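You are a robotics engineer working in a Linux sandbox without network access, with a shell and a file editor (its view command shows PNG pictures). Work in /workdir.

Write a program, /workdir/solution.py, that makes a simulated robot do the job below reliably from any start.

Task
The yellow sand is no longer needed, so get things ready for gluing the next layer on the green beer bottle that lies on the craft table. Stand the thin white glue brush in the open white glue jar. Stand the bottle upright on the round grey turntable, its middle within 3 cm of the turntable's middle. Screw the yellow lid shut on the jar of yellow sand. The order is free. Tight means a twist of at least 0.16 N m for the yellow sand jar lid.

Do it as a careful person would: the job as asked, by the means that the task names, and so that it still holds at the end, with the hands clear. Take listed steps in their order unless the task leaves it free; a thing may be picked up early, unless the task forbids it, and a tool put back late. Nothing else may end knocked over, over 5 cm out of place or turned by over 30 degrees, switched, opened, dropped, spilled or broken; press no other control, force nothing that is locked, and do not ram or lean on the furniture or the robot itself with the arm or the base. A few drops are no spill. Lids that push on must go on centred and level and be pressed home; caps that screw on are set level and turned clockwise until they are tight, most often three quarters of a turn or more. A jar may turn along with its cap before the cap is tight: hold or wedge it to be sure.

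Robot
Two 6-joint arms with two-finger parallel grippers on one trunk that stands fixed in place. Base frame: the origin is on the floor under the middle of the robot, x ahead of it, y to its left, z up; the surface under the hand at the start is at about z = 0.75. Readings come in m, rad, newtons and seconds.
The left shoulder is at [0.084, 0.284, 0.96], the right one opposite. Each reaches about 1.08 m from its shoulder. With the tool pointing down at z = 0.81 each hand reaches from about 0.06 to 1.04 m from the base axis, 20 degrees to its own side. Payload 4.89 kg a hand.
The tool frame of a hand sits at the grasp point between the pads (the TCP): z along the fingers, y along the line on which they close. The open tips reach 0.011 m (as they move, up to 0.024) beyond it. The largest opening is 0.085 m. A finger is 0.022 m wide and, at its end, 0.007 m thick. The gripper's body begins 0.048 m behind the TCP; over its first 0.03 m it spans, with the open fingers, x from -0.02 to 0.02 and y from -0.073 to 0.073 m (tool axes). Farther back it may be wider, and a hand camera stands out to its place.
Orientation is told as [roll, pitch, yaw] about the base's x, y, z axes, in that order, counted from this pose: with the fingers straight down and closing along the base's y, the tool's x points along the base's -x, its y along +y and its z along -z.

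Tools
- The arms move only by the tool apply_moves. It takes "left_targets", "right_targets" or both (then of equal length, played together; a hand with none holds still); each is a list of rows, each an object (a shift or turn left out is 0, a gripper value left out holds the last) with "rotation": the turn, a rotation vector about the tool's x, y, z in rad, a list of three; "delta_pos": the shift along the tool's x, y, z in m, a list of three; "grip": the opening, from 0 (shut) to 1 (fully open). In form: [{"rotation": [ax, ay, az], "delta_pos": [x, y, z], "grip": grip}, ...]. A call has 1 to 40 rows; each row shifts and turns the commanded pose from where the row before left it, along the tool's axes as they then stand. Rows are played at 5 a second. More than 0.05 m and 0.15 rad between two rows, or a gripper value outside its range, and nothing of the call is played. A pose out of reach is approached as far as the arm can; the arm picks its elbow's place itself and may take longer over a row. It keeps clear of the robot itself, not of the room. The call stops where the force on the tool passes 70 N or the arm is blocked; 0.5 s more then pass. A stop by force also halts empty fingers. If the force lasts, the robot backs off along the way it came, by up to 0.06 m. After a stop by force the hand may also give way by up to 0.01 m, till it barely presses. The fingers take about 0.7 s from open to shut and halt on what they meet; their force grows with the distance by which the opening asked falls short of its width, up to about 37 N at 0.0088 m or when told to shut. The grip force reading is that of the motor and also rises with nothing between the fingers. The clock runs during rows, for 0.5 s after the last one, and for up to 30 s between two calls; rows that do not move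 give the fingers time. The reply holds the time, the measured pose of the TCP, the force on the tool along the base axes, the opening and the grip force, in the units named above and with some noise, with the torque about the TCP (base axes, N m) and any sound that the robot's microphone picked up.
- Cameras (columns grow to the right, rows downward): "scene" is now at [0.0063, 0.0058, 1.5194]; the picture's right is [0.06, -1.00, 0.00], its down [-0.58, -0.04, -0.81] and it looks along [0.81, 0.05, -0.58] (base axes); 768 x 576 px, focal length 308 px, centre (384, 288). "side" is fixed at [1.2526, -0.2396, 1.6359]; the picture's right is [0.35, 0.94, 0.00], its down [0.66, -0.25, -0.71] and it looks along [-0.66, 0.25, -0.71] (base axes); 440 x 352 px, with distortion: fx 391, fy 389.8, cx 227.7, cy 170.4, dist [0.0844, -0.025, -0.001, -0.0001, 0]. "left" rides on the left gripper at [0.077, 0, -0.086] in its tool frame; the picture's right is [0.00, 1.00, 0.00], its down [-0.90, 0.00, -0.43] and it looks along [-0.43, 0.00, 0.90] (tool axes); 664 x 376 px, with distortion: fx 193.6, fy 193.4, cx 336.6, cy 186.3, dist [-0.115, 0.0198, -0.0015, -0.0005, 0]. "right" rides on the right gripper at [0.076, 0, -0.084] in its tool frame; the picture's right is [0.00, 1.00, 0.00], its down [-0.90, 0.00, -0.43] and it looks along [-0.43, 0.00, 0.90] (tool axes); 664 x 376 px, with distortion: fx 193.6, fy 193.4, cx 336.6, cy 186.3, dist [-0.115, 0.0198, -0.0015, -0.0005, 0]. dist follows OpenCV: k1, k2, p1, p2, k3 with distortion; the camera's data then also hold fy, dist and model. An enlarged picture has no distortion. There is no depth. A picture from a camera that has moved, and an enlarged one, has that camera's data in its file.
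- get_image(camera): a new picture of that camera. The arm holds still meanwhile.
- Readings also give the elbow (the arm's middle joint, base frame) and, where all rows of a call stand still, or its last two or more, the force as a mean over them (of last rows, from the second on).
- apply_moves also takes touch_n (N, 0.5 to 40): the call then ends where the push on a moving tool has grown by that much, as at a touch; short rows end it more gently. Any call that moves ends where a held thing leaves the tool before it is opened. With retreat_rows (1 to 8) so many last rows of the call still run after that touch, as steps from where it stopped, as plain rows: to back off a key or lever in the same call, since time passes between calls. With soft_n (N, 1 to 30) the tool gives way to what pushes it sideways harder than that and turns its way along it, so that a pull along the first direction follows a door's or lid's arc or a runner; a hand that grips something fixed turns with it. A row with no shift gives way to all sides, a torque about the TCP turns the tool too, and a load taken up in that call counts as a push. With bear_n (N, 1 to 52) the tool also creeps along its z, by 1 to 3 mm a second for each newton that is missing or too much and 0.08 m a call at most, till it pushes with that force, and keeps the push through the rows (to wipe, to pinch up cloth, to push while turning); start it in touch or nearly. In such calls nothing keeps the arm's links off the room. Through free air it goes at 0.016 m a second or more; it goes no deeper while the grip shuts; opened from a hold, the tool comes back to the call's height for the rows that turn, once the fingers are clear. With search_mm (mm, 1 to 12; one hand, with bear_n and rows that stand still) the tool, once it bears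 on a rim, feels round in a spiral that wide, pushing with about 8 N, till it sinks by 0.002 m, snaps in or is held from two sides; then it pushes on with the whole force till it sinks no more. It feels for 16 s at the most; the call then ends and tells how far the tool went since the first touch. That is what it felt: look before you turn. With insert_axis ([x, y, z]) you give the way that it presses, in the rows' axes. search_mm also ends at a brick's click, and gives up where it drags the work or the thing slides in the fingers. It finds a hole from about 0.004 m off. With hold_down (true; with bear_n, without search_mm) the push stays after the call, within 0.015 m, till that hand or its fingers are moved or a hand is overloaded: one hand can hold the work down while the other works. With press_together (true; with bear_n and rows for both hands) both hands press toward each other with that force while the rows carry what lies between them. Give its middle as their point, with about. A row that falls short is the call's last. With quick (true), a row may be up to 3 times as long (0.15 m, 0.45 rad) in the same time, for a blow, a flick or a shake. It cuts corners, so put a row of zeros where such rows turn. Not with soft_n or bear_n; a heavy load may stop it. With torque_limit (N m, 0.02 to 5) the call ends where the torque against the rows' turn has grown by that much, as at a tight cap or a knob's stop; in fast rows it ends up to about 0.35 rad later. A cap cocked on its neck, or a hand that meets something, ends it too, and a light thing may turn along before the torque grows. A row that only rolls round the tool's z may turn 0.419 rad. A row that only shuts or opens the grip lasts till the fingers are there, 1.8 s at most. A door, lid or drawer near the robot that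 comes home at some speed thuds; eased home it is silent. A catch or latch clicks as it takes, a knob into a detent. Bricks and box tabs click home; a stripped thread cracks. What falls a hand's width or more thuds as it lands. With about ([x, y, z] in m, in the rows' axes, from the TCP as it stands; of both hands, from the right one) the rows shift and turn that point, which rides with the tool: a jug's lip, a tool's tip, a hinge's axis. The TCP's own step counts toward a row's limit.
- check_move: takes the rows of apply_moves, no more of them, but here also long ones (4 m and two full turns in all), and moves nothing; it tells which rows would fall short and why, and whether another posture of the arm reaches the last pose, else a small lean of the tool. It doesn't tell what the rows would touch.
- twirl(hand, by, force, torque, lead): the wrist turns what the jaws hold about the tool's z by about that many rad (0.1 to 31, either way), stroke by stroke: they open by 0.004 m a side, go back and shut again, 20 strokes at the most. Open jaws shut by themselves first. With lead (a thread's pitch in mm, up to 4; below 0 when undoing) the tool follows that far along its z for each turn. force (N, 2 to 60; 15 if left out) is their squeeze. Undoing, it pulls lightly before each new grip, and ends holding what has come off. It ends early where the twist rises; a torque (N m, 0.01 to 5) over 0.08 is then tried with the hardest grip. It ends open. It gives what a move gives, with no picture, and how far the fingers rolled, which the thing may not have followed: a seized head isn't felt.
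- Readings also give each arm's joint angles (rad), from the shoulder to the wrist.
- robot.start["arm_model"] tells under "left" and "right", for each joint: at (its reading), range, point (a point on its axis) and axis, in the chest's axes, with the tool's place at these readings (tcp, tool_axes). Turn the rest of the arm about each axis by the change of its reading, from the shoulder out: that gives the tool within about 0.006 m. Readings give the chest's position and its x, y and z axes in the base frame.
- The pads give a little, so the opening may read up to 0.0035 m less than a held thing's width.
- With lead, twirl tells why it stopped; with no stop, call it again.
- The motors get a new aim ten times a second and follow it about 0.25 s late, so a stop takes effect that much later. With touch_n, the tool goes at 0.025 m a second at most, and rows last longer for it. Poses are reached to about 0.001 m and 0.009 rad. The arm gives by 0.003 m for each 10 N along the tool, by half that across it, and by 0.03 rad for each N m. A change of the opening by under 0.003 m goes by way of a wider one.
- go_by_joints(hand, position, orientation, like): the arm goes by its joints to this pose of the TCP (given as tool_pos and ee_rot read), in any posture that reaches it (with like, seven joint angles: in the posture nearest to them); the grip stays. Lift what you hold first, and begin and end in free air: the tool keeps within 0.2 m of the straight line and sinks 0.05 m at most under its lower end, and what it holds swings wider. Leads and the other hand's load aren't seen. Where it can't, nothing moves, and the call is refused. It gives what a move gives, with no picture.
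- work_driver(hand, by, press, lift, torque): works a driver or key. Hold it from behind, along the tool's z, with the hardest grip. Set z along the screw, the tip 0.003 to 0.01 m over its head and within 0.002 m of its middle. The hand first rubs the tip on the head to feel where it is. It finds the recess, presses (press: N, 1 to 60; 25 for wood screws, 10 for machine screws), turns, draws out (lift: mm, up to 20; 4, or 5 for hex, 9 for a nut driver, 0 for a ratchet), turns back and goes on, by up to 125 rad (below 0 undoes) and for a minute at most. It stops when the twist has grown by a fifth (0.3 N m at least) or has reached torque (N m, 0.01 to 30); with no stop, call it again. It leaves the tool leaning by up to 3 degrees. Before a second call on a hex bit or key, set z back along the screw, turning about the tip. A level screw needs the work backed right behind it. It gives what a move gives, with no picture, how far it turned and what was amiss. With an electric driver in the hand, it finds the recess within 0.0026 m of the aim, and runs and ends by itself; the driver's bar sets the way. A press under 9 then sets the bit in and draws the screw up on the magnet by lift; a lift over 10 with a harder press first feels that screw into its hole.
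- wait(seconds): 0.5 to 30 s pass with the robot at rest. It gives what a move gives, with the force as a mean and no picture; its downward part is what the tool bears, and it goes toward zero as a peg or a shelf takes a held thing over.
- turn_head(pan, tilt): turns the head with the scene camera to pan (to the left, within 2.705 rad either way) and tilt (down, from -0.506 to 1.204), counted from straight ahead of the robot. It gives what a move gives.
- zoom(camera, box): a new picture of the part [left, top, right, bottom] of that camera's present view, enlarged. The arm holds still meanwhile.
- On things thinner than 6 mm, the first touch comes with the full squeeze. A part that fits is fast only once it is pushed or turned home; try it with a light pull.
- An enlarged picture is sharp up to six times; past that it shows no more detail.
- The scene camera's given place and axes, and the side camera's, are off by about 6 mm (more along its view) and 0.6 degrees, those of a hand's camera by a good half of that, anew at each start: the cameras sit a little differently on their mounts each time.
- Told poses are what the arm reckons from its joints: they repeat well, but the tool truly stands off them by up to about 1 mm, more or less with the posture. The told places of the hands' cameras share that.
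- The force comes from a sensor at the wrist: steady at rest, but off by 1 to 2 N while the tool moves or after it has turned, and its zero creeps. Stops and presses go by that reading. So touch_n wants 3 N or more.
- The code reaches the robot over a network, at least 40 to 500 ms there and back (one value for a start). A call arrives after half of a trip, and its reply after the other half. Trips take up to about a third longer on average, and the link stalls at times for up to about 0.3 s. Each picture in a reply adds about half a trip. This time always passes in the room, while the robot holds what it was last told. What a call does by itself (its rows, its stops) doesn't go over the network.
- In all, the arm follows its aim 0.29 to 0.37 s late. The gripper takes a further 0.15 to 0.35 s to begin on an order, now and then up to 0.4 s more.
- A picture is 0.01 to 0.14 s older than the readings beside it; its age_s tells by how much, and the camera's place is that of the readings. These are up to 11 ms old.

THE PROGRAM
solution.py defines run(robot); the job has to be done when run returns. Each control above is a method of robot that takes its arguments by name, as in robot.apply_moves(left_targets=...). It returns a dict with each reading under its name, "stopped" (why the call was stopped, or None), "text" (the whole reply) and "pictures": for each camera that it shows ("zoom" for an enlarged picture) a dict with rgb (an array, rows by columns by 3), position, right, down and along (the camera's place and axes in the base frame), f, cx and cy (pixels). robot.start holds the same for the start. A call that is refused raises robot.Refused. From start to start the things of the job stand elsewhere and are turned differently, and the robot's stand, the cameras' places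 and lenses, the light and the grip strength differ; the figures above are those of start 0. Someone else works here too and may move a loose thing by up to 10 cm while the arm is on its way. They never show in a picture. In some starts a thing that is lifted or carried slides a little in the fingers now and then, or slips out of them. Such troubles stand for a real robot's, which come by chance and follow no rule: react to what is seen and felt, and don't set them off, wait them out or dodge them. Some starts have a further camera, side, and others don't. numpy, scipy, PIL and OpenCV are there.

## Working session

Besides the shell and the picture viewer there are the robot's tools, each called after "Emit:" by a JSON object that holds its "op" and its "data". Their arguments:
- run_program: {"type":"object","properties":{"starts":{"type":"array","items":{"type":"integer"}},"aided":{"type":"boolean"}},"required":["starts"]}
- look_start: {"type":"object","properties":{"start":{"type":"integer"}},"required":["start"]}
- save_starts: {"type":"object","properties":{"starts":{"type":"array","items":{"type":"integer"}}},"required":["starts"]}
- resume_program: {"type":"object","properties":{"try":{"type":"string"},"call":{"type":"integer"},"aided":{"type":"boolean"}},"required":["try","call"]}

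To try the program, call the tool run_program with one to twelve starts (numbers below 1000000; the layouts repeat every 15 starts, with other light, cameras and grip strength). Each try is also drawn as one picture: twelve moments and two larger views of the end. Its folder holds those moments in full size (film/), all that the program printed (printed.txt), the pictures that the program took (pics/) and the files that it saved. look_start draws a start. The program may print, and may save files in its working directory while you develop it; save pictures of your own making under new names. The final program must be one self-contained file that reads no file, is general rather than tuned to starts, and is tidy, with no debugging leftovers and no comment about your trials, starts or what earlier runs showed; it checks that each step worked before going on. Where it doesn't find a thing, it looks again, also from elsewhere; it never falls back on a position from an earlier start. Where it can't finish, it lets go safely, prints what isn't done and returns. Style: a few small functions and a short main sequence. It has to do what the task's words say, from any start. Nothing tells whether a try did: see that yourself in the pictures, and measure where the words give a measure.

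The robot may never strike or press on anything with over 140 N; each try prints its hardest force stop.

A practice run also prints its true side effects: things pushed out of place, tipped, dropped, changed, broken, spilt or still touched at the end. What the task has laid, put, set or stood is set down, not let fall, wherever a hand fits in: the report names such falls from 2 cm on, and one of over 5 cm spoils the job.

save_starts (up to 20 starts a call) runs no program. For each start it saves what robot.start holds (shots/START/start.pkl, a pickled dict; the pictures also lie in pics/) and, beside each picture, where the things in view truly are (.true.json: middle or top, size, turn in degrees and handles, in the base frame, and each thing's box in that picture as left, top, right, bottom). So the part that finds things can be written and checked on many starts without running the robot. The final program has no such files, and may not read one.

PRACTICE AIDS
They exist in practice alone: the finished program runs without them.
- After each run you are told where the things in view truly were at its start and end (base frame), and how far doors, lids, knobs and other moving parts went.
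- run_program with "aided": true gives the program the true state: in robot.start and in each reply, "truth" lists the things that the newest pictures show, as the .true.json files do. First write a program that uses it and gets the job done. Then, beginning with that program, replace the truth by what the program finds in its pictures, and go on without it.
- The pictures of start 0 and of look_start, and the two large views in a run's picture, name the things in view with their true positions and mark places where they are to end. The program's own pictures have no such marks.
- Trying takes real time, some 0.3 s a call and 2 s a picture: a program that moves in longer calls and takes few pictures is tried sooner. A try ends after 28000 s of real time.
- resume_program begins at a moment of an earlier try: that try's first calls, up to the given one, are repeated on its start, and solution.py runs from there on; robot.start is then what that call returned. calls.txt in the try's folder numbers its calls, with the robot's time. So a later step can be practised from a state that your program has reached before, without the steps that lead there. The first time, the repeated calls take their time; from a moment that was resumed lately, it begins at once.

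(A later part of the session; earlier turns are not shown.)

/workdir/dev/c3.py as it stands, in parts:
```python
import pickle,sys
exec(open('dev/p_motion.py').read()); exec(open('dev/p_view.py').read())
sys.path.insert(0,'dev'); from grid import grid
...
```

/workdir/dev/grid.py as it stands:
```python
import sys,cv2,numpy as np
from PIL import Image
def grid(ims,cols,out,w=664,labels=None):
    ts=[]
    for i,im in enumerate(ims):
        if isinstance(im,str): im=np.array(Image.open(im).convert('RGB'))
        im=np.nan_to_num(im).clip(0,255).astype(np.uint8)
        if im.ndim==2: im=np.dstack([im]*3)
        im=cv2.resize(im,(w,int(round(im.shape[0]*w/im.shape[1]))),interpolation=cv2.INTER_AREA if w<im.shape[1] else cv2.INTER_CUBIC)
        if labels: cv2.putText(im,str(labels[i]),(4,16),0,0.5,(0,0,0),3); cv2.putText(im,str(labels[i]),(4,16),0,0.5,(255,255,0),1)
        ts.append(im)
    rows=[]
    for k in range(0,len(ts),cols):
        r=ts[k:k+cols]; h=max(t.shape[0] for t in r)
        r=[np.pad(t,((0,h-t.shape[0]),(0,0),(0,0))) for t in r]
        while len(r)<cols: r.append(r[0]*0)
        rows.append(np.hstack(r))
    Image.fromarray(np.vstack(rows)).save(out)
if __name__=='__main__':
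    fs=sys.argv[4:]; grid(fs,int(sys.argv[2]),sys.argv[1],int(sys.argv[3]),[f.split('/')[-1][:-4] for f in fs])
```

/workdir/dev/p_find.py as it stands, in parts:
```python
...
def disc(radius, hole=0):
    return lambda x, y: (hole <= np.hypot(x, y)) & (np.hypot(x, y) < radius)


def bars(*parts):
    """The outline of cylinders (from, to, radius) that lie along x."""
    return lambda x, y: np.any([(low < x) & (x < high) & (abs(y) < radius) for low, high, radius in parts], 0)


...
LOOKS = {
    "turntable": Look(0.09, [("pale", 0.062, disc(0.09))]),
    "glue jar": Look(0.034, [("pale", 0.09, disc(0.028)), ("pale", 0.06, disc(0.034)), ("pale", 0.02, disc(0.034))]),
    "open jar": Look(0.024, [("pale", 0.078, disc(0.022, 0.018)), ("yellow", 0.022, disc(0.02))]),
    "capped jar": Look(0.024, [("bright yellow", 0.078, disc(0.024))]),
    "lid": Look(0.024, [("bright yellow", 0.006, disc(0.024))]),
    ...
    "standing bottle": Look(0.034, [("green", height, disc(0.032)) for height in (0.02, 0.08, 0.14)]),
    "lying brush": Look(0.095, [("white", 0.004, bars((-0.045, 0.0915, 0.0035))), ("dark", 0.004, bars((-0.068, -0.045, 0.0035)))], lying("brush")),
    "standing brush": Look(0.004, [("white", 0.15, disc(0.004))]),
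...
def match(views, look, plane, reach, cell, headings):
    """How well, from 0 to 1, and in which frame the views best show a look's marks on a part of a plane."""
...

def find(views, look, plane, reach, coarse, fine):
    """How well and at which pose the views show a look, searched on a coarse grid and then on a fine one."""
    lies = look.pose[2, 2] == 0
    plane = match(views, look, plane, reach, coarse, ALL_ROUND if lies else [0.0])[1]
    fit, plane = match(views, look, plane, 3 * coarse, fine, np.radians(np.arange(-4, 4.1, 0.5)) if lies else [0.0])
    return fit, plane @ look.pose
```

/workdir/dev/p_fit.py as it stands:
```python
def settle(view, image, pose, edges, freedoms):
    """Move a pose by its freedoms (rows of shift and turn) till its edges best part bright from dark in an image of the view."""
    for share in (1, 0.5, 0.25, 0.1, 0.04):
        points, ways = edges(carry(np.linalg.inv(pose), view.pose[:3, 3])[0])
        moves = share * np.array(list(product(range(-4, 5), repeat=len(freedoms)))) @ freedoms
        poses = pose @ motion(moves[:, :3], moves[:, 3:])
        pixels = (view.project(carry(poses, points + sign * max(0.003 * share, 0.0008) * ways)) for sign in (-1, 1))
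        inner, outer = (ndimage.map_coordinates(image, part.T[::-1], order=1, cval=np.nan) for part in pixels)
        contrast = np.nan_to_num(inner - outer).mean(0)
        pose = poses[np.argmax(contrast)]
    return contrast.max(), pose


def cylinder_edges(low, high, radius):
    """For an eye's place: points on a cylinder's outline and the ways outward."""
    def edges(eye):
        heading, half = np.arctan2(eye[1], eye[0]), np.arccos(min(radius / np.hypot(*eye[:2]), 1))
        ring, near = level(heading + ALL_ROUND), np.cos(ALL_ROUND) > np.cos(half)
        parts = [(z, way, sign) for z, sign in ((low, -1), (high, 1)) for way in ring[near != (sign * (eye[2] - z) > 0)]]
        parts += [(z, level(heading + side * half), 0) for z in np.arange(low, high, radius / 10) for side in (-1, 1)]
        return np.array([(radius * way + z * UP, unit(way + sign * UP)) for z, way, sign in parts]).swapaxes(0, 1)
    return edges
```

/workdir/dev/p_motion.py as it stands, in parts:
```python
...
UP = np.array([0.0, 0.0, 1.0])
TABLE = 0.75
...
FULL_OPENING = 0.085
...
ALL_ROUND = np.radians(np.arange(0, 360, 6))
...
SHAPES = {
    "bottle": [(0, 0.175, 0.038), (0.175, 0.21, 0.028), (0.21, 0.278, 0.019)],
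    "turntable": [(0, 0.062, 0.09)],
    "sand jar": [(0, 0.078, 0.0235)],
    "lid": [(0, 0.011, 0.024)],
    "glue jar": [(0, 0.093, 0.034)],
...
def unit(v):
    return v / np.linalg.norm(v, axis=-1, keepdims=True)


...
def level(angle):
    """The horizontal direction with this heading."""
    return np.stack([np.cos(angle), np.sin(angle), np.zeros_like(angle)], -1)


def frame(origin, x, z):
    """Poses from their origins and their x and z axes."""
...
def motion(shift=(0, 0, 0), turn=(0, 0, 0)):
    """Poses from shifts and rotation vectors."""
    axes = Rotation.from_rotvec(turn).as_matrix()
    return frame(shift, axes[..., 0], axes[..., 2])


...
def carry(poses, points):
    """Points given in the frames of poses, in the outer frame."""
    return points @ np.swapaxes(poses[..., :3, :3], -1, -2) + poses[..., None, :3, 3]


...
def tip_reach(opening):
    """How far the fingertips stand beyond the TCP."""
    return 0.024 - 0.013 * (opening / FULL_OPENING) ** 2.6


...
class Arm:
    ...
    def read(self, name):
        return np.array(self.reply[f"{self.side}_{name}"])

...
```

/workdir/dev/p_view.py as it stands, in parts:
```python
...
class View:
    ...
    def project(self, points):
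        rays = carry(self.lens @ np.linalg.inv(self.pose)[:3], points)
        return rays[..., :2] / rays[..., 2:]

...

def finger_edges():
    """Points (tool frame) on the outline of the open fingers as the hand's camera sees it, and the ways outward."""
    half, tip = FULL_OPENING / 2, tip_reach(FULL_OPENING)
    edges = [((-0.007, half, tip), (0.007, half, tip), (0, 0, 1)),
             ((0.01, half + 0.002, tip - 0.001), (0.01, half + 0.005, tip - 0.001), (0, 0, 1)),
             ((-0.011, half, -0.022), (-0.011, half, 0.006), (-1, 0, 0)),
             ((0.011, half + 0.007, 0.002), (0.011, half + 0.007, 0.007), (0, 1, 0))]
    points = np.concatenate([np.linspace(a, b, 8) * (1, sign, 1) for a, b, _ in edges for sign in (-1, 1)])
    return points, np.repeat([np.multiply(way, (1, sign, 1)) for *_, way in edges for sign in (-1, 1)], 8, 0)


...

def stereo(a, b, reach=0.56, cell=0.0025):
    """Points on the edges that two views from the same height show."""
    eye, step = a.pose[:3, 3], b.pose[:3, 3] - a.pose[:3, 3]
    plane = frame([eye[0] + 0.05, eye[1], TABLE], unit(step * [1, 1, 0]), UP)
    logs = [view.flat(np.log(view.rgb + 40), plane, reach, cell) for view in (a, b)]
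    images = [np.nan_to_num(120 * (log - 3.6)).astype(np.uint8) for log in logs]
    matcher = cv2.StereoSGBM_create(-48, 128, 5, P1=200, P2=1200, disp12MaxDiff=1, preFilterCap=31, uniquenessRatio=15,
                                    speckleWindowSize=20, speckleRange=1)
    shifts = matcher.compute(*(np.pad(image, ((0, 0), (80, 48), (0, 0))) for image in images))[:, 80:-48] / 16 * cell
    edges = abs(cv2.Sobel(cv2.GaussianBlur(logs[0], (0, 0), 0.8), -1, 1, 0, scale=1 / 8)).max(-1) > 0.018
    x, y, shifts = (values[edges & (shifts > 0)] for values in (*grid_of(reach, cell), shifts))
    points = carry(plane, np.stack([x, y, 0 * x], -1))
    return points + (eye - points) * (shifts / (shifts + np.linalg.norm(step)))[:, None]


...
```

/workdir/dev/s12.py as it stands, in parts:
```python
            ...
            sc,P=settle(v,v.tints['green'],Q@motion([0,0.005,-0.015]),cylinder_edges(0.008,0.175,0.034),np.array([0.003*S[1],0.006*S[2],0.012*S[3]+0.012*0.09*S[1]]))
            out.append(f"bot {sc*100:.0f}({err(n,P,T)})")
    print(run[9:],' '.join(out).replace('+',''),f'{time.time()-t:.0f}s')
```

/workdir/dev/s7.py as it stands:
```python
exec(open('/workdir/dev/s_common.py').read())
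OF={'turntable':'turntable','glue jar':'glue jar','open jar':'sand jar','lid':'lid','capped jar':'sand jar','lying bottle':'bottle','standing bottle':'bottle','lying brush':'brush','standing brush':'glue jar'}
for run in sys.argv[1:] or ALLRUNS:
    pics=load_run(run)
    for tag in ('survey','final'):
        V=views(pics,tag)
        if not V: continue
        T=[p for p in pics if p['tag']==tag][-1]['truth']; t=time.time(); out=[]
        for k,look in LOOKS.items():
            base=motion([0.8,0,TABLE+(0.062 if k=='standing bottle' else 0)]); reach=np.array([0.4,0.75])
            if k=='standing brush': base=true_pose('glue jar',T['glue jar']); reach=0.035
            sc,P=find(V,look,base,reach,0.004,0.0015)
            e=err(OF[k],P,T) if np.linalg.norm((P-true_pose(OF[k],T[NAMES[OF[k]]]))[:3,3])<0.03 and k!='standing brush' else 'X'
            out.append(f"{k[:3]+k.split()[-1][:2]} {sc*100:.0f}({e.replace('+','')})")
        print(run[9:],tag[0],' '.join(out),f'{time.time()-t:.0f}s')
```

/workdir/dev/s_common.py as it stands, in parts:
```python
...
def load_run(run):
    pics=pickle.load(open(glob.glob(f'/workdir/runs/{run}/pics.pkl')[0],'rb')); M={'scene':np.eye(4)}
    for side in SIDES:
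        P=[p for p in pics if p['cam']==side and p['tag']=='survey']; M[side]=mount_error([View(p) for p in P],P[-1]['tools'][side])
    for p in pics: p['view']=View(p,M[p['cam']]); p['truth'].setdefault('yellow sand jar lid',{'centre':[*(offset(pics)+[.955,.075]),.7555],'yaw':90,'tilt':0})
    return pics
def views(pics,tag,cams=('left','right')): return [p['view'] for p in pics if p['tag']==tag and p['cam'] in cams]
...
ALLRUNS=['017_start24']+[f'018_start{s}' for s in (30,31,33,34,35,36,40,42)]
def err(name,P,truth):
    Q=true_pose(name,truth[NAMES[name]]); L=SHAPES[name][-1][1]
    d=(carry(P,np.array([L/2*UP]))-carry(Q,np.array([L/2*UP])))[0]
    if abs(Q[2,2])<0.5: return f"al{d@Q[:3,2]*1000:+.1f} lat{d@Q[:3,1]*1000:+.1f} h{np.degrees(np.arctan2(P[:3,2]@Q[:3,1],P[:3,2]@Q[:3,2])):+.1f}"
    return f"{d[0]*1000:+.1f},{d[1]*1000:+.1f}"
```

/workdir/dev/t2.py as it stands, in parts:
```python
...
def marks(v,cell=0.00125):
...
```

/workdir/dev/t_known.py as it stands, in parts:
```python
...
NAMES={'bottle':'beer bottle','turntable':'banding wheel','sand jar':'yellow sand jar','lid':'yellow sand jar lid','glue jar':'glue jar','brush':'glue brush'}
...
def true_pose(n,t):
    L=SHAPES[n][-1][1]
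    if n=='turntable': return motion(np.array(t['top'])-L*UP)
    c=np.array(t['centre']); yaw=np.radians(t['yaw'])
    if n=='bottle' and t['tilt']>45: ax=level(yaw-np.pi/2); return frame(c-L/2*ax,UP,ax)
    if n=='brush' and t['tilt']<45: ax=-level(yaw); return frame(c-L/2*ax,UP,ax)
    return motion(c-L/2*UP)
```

```bash
cd /workdir; python - <<'E'
import re
s=open('dev/p_view.py').read()
a=s.index('def finger_edges'); b=s.index('def stereo')
s=s[:a]+'''def settle(view, image, pose, edges, freedoms):
    """Move a pose by its freedoms (rows of shift and turn) till its edges best part bright from dark in an image of the view."""
    steps = np.array(list(product(range(-4, 5), repeat=len(freedoms))))
    for share in (1, 0.5, 0.25, 0.1, 0.04):
        points, ways = edges(carry(np.linalg.inv(pose), view.pose[:3, 3])[0])
        poses = pose @ motion(*np.hsplit(share * steps @ freedoms, 2))
        pixels = (view.project(carry(poses, points + sign * max(0.003 * share, 0.0008) * ways)) for sign in (-1, 1))
        inner, outer = (ndimage.map_coordinates(image, part.T[::-1], order=1, cval=np.nan) for part in pixels)
        contrast = np.nan_to_num(inner - outer).mean(0) - 0.002 * share * abs(steps).sum(1)
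        pose = poses[np.argmax(contrast)]
    return contrast.max(), pose


def cylinder_edges(low, high, radius, eye):
    """Points on a cylinder's outline as an eye sees it, and the ways outward."""
    heading, half = np.arctan2(eye[1], eye[0]), np.arccos(min(radius / np.hypot(*eye[:2]), 1))
    ring, near = level(heading + ALL_ROUND), np.cos(ALL_ROUND) > np.cos(half)
    parts = [(z, way, sign) for z, sign in ((low, -1), (high, 1)) for way in ring[near != (sign * (eye[2] - z) > 0)]]
    parts += [(z, level(heading + side * half), 0) for z in np.arange(low, high, radius / 10) for side in (-1, 1)]
    return np.array([(radius * way + z * UP, unit(way + sign * UP)) for z, way, sign in parts]).swapaxes(0, 1)


def finger_edges(_eye):
    """Points (tool frame) on the outline of the open fingers as the hand's camera sees it, and the ways outward."""
    half, tip = FULL_OPENING / 2, tip_reach(FULL_OPENING)
    edges = [((-0.007, half, tip), (0.007, half, tip), (0, 0, 1)),
             ((0.01, half + 0.002, tip - 0.001), (0.01, half + 0.005, tip - 0.001), (0, 0, 1)),
             ((-0.011, half, -0.022), (-0.011, half, 0.006), (-1, 0, 0)),
             ((0.011, half + 0.007, 0.002), (0.011, half + 0.007, 0.007), (0, 1, 0))]
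    points = np.concatenate([np.linspace(a, b, 8) * (1, sign, 1) for a, b, _ in edges for sign in (-1, 1)])
    return points, np.repeat([np.multiply(way, (1, sign, 1)) for *_, way in edges for sign in (-1, 1)], 8, 0)


def mount_error(views, tool):
    """A hand camera's shift on its mount, from where the dark fingers show in views of which the last is at this tool pose."""
    darkness = -np.max([view.rgb.max(-1) for view in views], 0)
    seen = settle(views[-1], darkness, tool, finger_edges, 0.003 * np.eye(6)[:3])[1]
    return motion((tool - seen)[:3, 3] @ views[-1].pose[:3, :3])


'''+s[b:]
open('dev/p_view.py','w').write(s)
s=open('dev/p_find.py').read()
s=s.replace('disc(0.022, 0.018)','disc(0.0215, 0.0185)').replace('bars((-0.045, 0.0915, 0.0035))','bars((-0.05, 0.0865, 0.0035))').replace('bars((-0.068, -0.045, 0.0035))','bars((-0.073, -0.05, 0.0035))')
a=s.index('def find')
s=s[:a]+'''def find(views, look, plane, reach, coarse, fine):
    """How well and at which pose the views show a look: all its marks on a coarse grid, then the first on a fine one."""
    lies = look.pose[2, 2] == 0
    fit, plane = match(views, look, plane, reach, coarse, ALL_ROUND if lies else [0.0])
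    headings = np.radians(np.arange(-4, 4.1, 0.5)) if lies else [0.0]
    return fit, match(views, look._replace(marks=look.marks[:1]), plane, 2 * coarse, fine, headings)[1] @ look.pose
'''
open('dev/p_find.py','w').write(s)
E
rm dev/p_fit.py; python dev/s7.py
cat > dev/s15.py <<'E'
exec(open('/workdir/dev/s_common.py').read())
for run in sys.argv[1:] or ALLRUNS[1:]:
    pics=load_run(run); out=[]; t=time.time(); seen=set()
    for p in pics:
        if not p['tag'].startswith('inspect') : continue
        n=p['tag'][8:]; T=p['truth']; v=p['view']
        Q=true_pose(n,T[NAMES[n]]); k={'bottle':'lying bottle','brush':'lying brush'}.get(n,n)
        if n=='sand jar':
            L=true_pose('lid',T[NAMES['lid']]); k='capped jar' if np.linalg.norm((L-Q)[:2,3])<0.01 else 'open jar'
        if k in seen: continue
        seen.add(k); look=LOOKS[k]
        if n=='turntable':
            v0=[p['view'] for p in pics if p['tag']=='survey' and p['cam']=='scene']; 
            out.append('tt0 '+' '.join(f"{sc*100:.0f}({err(n,P,T)})" for sc,P in (find([u],look,Q,0.12,0.004,0.0015) for u in v0)))
        sc,P=find([v],look,motion([0.013,-0.007,0])@Q@np.linalg.inv(look.pose),0.12,0.002,0.0004)
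        out.append(f"{k[:3]+k.split()[-1][:2]} {sc*100:.0f}({err(n,P,T)})")
    print(run[9:],' '.join(out).replace('+',''),f'{time.time()-t:.0f}s')
E
python dev/s15.py
```

```text
24 s turtu 54(1.0,1.0) gluja 32(1.0,2.5) opeja 25(-7.0,4.5) capja 7(X) lidli 48(-3.0,-3.0) lyibo 48(al-0.8 lat-3.8 h1.0) stabo 8(X) lyibr 32(al0.5 lat0.2 h1.0) stabr 19(X) 7s
24 f turtu 45(1.0,1.0) gluja 31(1.0,2.5) opeja 24(-7.0,4.5) capja 7(X) lidli 48(-3.0,-3.0) lyibo 15(X) stabo 29(-1.5,4.5) lyibr 13(X) stabr 42(X) 7s
30 s turtu 57(-0.5,-0.5) gluja 32(-0.5,-1.5) opeja 13(-2.5,-1.0) capja 5(X) lidli 46(-1.5,-1.5) lyibo 48(al-0.3 lat-4.7 h-1.0) stabo 7(X) lyibr 36(al0.7 lat0.2 h-0.5) stabr 17(X) 6s
30 f turtu 49(-0.5,-1.5) gluja 32(1.0,-1.5) opeja 4(X) capja 35(-3.5,-2.5) lidli 8(X) lyibo 14(X) stabo 25(0.0,2.0) lyibr 15(X) stabr 27(X) 7s
31 s turtu 58(-2.5,1.5) gluja 32(-4.5,3.5) opeja 24(-5.0,0.0) capja 6(X) lidli 54(-2.5,3.0) lyibo 47(al4.4 lat-2.3 h-0.5) stabo 8(X) lyibr 28(al1.1 lat-1.1 h0.5) stabr 21(X) 6s
33 s turtu 55(1.0,1.0) gluja 33(2.5,2.5) opeja 24(-1.5,5.0) capja 5(X) lidli 51(-0.5,1.0) lyibo 51(al2.6 lat-3.1 h-1.0) stabo 7(X) lyibr 30(al2.9 lat-1.1 h-0.5) stabr 16(X) 6s
33 f turtu 47(1.0,-0.5) gluja 31(2.5,2.5) opeja 4(-1.0,1.0) capja 40(0.5,-1.5) lidli 5(X) lyibo 14(X) stabo 27(-2.0,-1.5) lyibr 14(X) stabr 34(X) 7s
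34 s turtu 60(1.5,-2.5) gluja 34(0.0,-5.0) opeja 31(-0.5,-3.5) capja 6(X) lidli 52(0.5,-3.5) lyibo 48(al-3.6 lat-3.1 h0.0) stabo 9(X) lyibr 34(al-2.0 lat2.8 h0.5) stabr 19(X) 6s
35 s turtu 55(-0.5,-0.5) gluja 32(3.5,-0.5) opeja 22(-1.0,-1.0) capja 6(X) lidli 57(1.0,-3.0) lyibo 50(al-0.4 lat-3.2 h-1.0) stabo 7(X) lyibr 28(al-0.2 lat-0.0 h-0.5) stabr 16(X) 8s
36 s turtu 59(-1.5,-1.0) gluja 32(1.0,-1.0) opeja 23(-2.0,-1.0) capja 6(X) lidli 59(-1.5,-1.0) lyibo 47(al1.3 lat-2.2 h-0.5) stabo 8(X) lyibr 35(al-1.3 lat-0.6 h0.5) stabr 17(X) 9s
36 f turtu 49(-1.5,-1.0) gluja 31(1.0,-1.0) opeja 3(X) capja 45(-2.0,-3.5) lidli 7(X) lyibo 15(X) stabo 25(-1.5,-0.5) lyibr 17(X) stabr 35(X) 9s
40 s turtu 53(1.5,1.5) gluja 31(4.5,1.5) opeja 19(1.0,1.5) capja 5(X) lidli 34(0.5,-1.0) lyibo 53(al0.2 lat-0.5 h-0.5) stabo 8(X) lyibr 28(al2.5 lat2.7 h-0.5) stabr 18(X) 7s
42 s turtu 58(-1.0,-0.5) gluja 33(3.0,2.5) opeja 26(0.0,-1.0) capja 5(X) lidli 54(0.5,1.0) lyibo 53(al0.1 lat-1.5 h-0.5) stabo 8(X) lyibr 46(al0.5 lat-0.5 h-0.0) stabr 22(X) 7s
30 lidli 82(0.2,1.8) opeja 57(1.4,1.0) capja 78(0.6,0.2) lyibr 52(al-0.1 lat1.0 h0.0) gluja 21(1.4,1.0) lyibo 34(al-23.6 lat0.5 h-0.5) tt0 51(-1.5,7.0) 66(-1.5,5.5) turtu 48(-1.4,5.4) 12s
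31 lidli 91(-0.6,-0.6) opeja 43(-1.0,-0.2) capja 81(-1.8,-2.2) lyibr 50(al-1.3 lat-0.2 h0.0) gluja 24(-0.2,-0.6) lyibo 31(al-18.4 lat-3.5 h-1.0) tt0 43(16.0,1.5) 56(17.5,-1.5) turtu 40(16.6,-0.6) 10s
33 lidli 89(1.0,-1.4) opeja 62(-0.2,-0.2) capja 79(0.6,1.0) lyibr 53(al-2.5 lat0.2 h0.0) gluja 23(1.0,-2.6) lyibo 35(al-20.4 lat-3.9 h-1.0) tt0 48(-8.0,-1.5) 63(-8.0,-2.5) turtu 43(-8.2,-2.6) 10s
34 lidli 85(1.0,0.2) opeja 54(0.6,0.6) capja 72(-0.6,-1.0) lyibr 54(al-0.9 lat2.2 h0.0) gluja 25(2.6,-1.0) lyibo 31(al-20.4 lat-2.7 h-1.0) tt0 42(14.5,-18.5) 55(17.5,-21.5) turtu 31(14.6,-19.0) 10s
35 lidli 89(-1.4,1.0) opeja 70(-1.0,1.4) 0s
36 lidli 85(0.2,0.6) opeja 62(0.6,0.2) capja 78(0.2,0.6) lyibr 51(al-0.9 lat0.6 h0.0) gluja 24(0.6,0.6) lyibo 32(al-18.8 lat-4.3 h-1.0) tt0 42(-10.5,-4.0) 57(-10.5,-5.5) turtu 37(-9.8,-5.8) 12s
40 lidli 79(1.0,2.6) opeja 58(1.0,1.0) capja 73(0.6,1.4) lyibr 50(al1.5 lat0.2 h0.0) gluja 24(1.0,3.4) lyibo 34(al-19.6 lat-1.5 h-0.5) tt0 41(14.5,13.5) 56(14.5,12.0) turtu 38(14.6,11.8) 10s
42 lidli 86(-1.8,-1.4) opeja 60(1.0,-0.6) capja 79(1.8,-2.6) lyibr 45(al-1.0 lat-0.2 h0.0) gluja 20(-0.6,0.2) 4s
```

```bash
cd /workdir; cat > dev/s16.py <<'E'
exec(open('/workdir/dev/s_common.py').read())
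for run in ['017_start24','018_start30','018_start33','018_start36','018_start31','018_start42']:
    pics=load_run(run)
    for tag in ('survey','final'):
        V=views(pics,tag)
        if not V: continue
        T=[p for p in pics if p['tag']==tag][-1]['truth']; J=true_pose('glue jar',T['glue jar']); out=[]
        for h in (0.13,0.15,0.17):
            out.append(match(V,Look(0.004,[("white",h,disc(0.004))]),J,0.05,0.002,[0.])[0])
        t=time.time()
        for tint in('white','pale'):
            look=Look(0.004,[(tint,h,disc(0.003)) for h in (0.11,0.135,0.16)])
            out.append(max(match(V,look,J@motion(turn=lean*level(a)),0.03,0.002,[0.])[0] for a in ALL_ROUND[::3] for lean in (0.3,0.45)))
        print(run,tag,np.round(np.array(out)*100),f'{time.time()-t:.1f}',T['glue brush']['tilt'] if tag=='final' else '',np.round(T['glue brush']['centre']-J[:3,3],3) if tag=='final' else '')
OF={'glue jar':'glue jar','open jar':'sand jar','lid':'lid','capped jar':'sand jar','lying brush':'brush','lying bottle':'bottle'}
for run in ALLRUNS[1:5]:
    pics=load_run(run); best={}
    for p in pics:
        if not p['tag'].startswith('inspect') or p['cam']=='scene': continue
        v=p['view']; e=v.pose[:3,3]; pl=motion([*(e+v.pose[:3,2]*0.1)[:2],TABLE])
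        for k,n in OF.items():
            if k.startswith('lying') and p['f']>300: continue
            sc,P=match([v],LOOKS[k],pl,0.1,0.002,ALL_ROUND[::2] if k.startswith('lying') else [0.]); Q=true_pose(n,p['truth'][NAMES[n]]); c=carry(Q,SHAPES[n][-1][1]/2*UP)[0]
            if np.linalg.norm(P[:2,3]-c[:2])>0.05 and sc>best.get(k,(0,))[0]: best[k]=(sc,p['tag'][8:])
    print(run,{k:f'{s*100:.0f} {t}' for k,(s,t) in best.items()})
E
python dev/s16.py
```

```text
017_start24 survey [18. 15. 16.  9. 12.] 1.8  
017_start24 final [34. 33. 31. 29. 22.] 1.8 103 [-0.01   0.011  0.086]
018_start30 survey [19. 15. 17. 14. 11.] 2.0  
018_start30 final [26. 24. 23. 13. 12.] 2.0 89 [ 0.    -0.001  0.095]
018_start33 survey [25. 14. 19.  7. 11.] 2.2  
018_start33 final [25. 25. 32. 12. 11.] 2.2 90 [ 0.    -0.002  0.094]
018_start36 survey [19. 14. 15.  9. 13.] 2.1  
018_start36 final [27. 28. 26. 15. 13.] 2.1 89 [0.    0.    0.095]
018_start31 survey [20. 19. 22. 11. 14.] 2.0  
018_start42 survey [18. 19. 19. 11. 13.] 2.1  
018_start30 {'glue jar': '13 brush', 'capped jar': '42 sand jar', 'open jar': '15 bottle', 'lid': '3 brush', 'lying bottle': '13 glue jar', 'lying brush': '20 bottle'}
018_start31 {'glue jar': '13 brush', 'capped jar': '46 sand jar', 'lid': '26 sand jar', 'open jar': '14 bottle', 'lying bottle': '13 glue jar', 'lying brush': '21 bottle'}
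018_start33 {'glue jar': '14 brush', 'open jar': '16 bottle', 'capped jar': '40 sand jar', 'lid': '4 brush', 'lying bottle': '10 brush', 'lying brush': '21 bottle'}
018_start34 {'glue jar': '18 sand jar', 'open jar': '16 bottle', 'capped jar': '33 sand jar', 'lid': '5 brush', 'lying bottle': '14 glue jar', 'lying brush': '22 bottle'}
```

```bash
cd /workdir; cat > dev/s17.py <<'E'
exec(open('/workdir/dev/s_common.py').read())
ims=[]
for run in ['017_start24','018_start30','018_start33','018_start36']:
    pics=load_run(run)
    for tag in ('survey','final'):
        V=views(pics,tag); n=len(V)//2
        T=[p for p in pics if p['tag']==tag][-1]['truth']; J=true_pose('glue jar',T['glue jar'])
        P=[stereo(V[i],V[(i+1)%n]) for i in range(n)]
        cnt=[int(((np.linalg.norm(p[:,:2]-J[:2,3],axis=1)<0.045)&(p[:,2]>0.885)&(p[:,2]<0.945)).sum()) for p in P]
        print(run,tag,cnt)
        if tag=='final':
            for v in V[:n:3]:
                u,w=v.project(J[:3,3]+0.11*UP)[0].astype(int) if v.project(J[:3,3]+0.11*UP).ndim>1 else v.project(J[:3,3]+0.11*UP).astype(int)
                ims.append(np.pad(v.rgb,((60,60),(60,60),(0,0)))[w:w+120,u:u+120])
grid(ims,8,'out/a.png',240)
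E
python dev/s17.py
```

```text
017_start24 survey [0, 0, 0, 0, 0, 0, 0, 0, 0, 0]
017_start24 final [0, 0, 0, 1, 28, 0, 0, 0, 0, 0]
018_start30 survey [0, 0, 0, 0, 0, 0, 0, 0, 0, 0, 0, 0]
018_start30 final [12, 0, 0, 0, 47, 70, 0, 0, 0, 0, 0, 8]
018_start33 survey [17, 0, 0, 0, 0, 0, 0, 0, 0, 0, 0, 0]
018_start33 final [5, 0, 35, 28, 53, 69, 0, 0, 0, 0, 0, 0]
018_start36 survey [0, 0, 0, 0, 0, 0, 0, 0, 0, 0, 0, 0]
018_start36 final [0, 0, 0, 40, 47, 100, 0, 0, 0, 0, 0, 0]Traceback (most recent call last):
  File "/workdir/dev/s17.py", line 15, in <module>
    grid(ims,8,'out/a.png',240)
    ~~~~^^^^^^^^^^^^^^^^^^^^^^^
  File "/workdir/dev/grid.py", line 9, in grid
    im=cv2.resize(im,(w,int(round(im.shape[0]*w/im.shape[1]))),interpolation=cv2.INTER_AREA if w<im.shape[1] else cv2.INTER_CUBIC)
cv2.error: OpenCV(4.12.0) /io/opencv/modules/imgproc/src/resize.cpp:4208: error: (-215:Assertion failed) !ssize.empty() in function 'resize'
```

View /workdir/out/a.png

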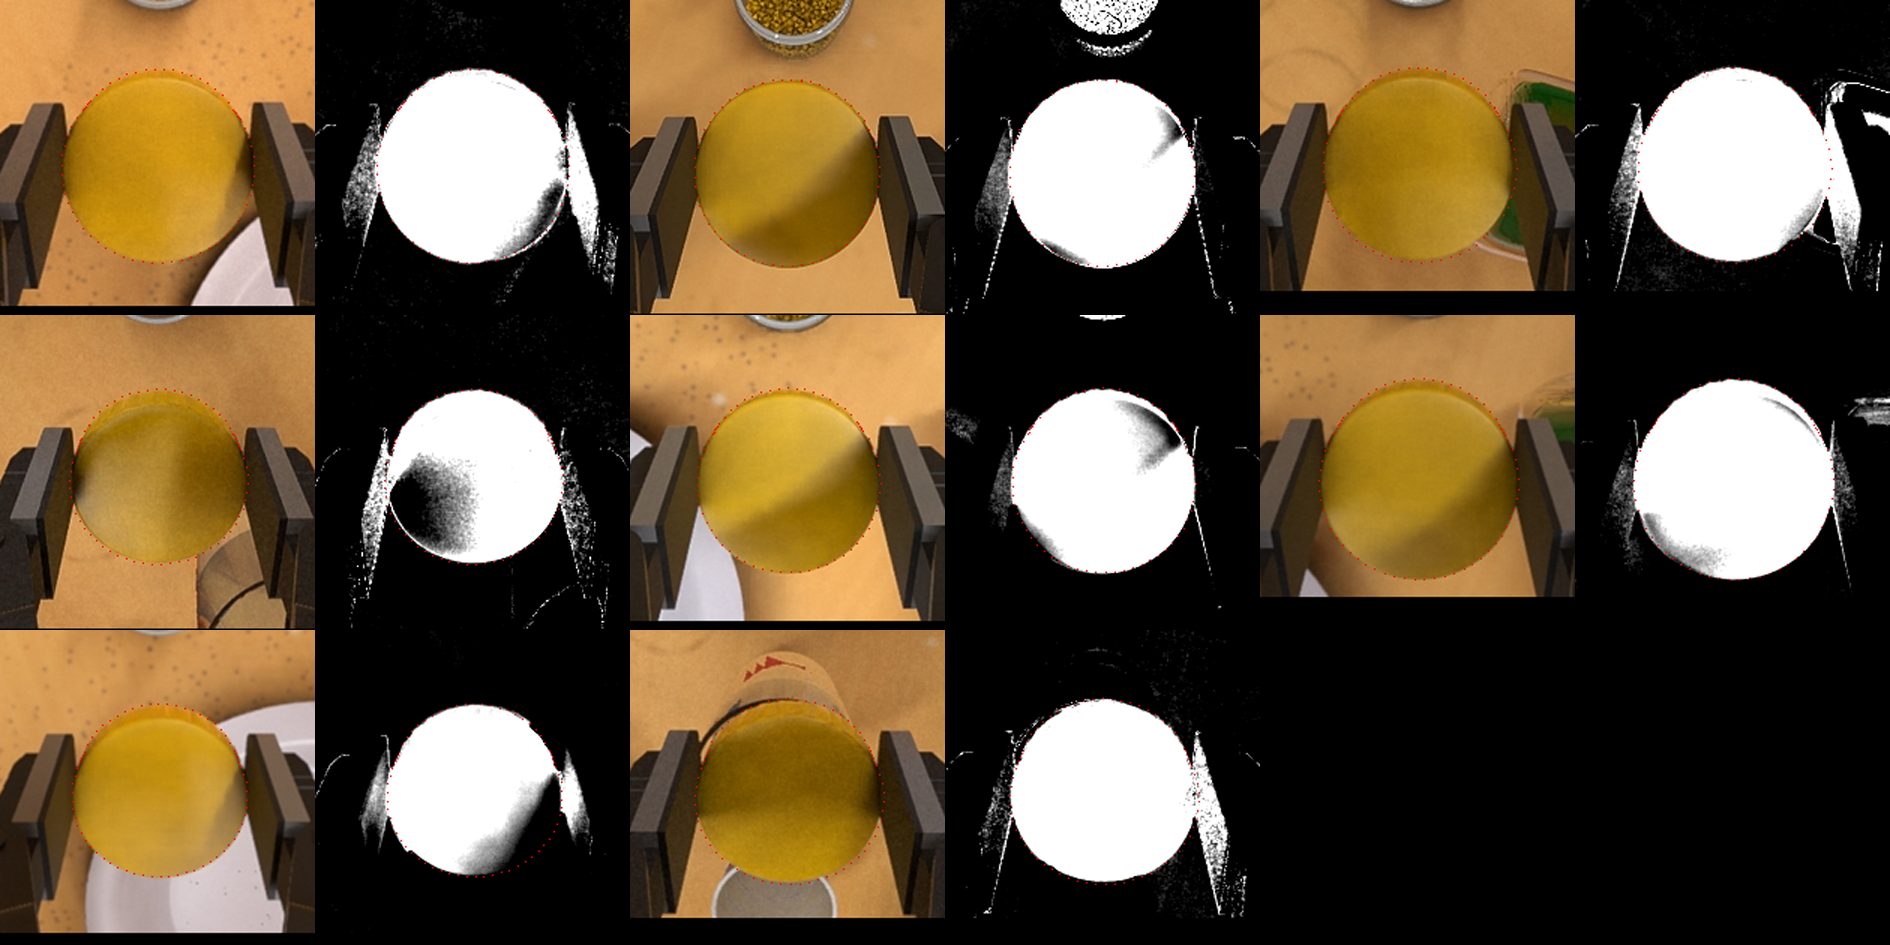

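```bash
cd /workdir; cat > dev/s17.py <<'E'
exec(open('/workdir/dev/s_common.py').read())
for run in ['017_start24','018_start30','018_start33','018_start36','018_start31','018_start42','018_start40','018_start34']:
    pics=load_run(run)
    for tag in ('survey','final'):
        V=views(pics,tag)
        if not V: continue
        T=[p for p in pics if p['tag']==tag][-1]['truth']; J=true_pose('glue jar',T['glue jar']); out=[]
        for tint in ('white','pale'):
            look=Look(0.03,[(tint,0,bars((-0.03,0.03,0.0025)))]); c=J[:3,3]+0.14*UP
            sc=[match([v],look,frame(c,UP,unit((v.pose[:3,3]-c)*[1,1,0])),np.array([0.004,0.036]),0.0015,np.radians(np.arange(-24,25,3)))[0] for v in V+views(pics,tag,('scene',))[:1]]
            out.append(' '.join(f'{s*100:.0f}' for s in np.sort(sc[:-1])[::-1][:12:2])+f' sc {sc[-1]*100:.0f}')
        print(run,tag[0],' | '.join(out))
E
python dev/s17.py
```

```text
017_start24 s 29 23 20 17 16 14 sc 12 | 38 29 24 19 13 12 sc 11
017_start24 f 63 56 43 27 27 21 sc 14 | 43 36 33 27 26 19 sc 14
018_start30 s 35 24 19 14 10 8 sc 10 | 31 24 17 15 12 9 sc 9
018_start30 f 54 45 34 24 23 15 sc 18 | 40 34 27 24 19 13 sc 16
018_start33 s 31 24 23 14 12 12 sc 8 | 28 24 22 14 13 11 sc 8
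018_start33 f 51 44 33 30 27 18 sc 23 | 37 28 26 24 19 14 sc 23
018_start36 s 29 24 19 15 15 12 sc 7 | 27 24 20 16 15 12 sc 7
018_start36 f 56 52 50 31 26 23 sc 19 | 38 36 28 24 20 15 sc 19
018_start31 s 34 29 18 15 11 8 sc 14 | 33 28 23 18 15 10 sc 13
018_start42 s 37 21 16 14 12 11 sc 26 | 32 24 23 20 19 13 sc 26
018_start40 s 31 27 21 16 13 9 sc 7 | 31 28 19 17 14 9 sc 6
018_start34 s 33 26 21 16 13 7 sc 7 | 32 27 25 19 17 6 sc 7
```

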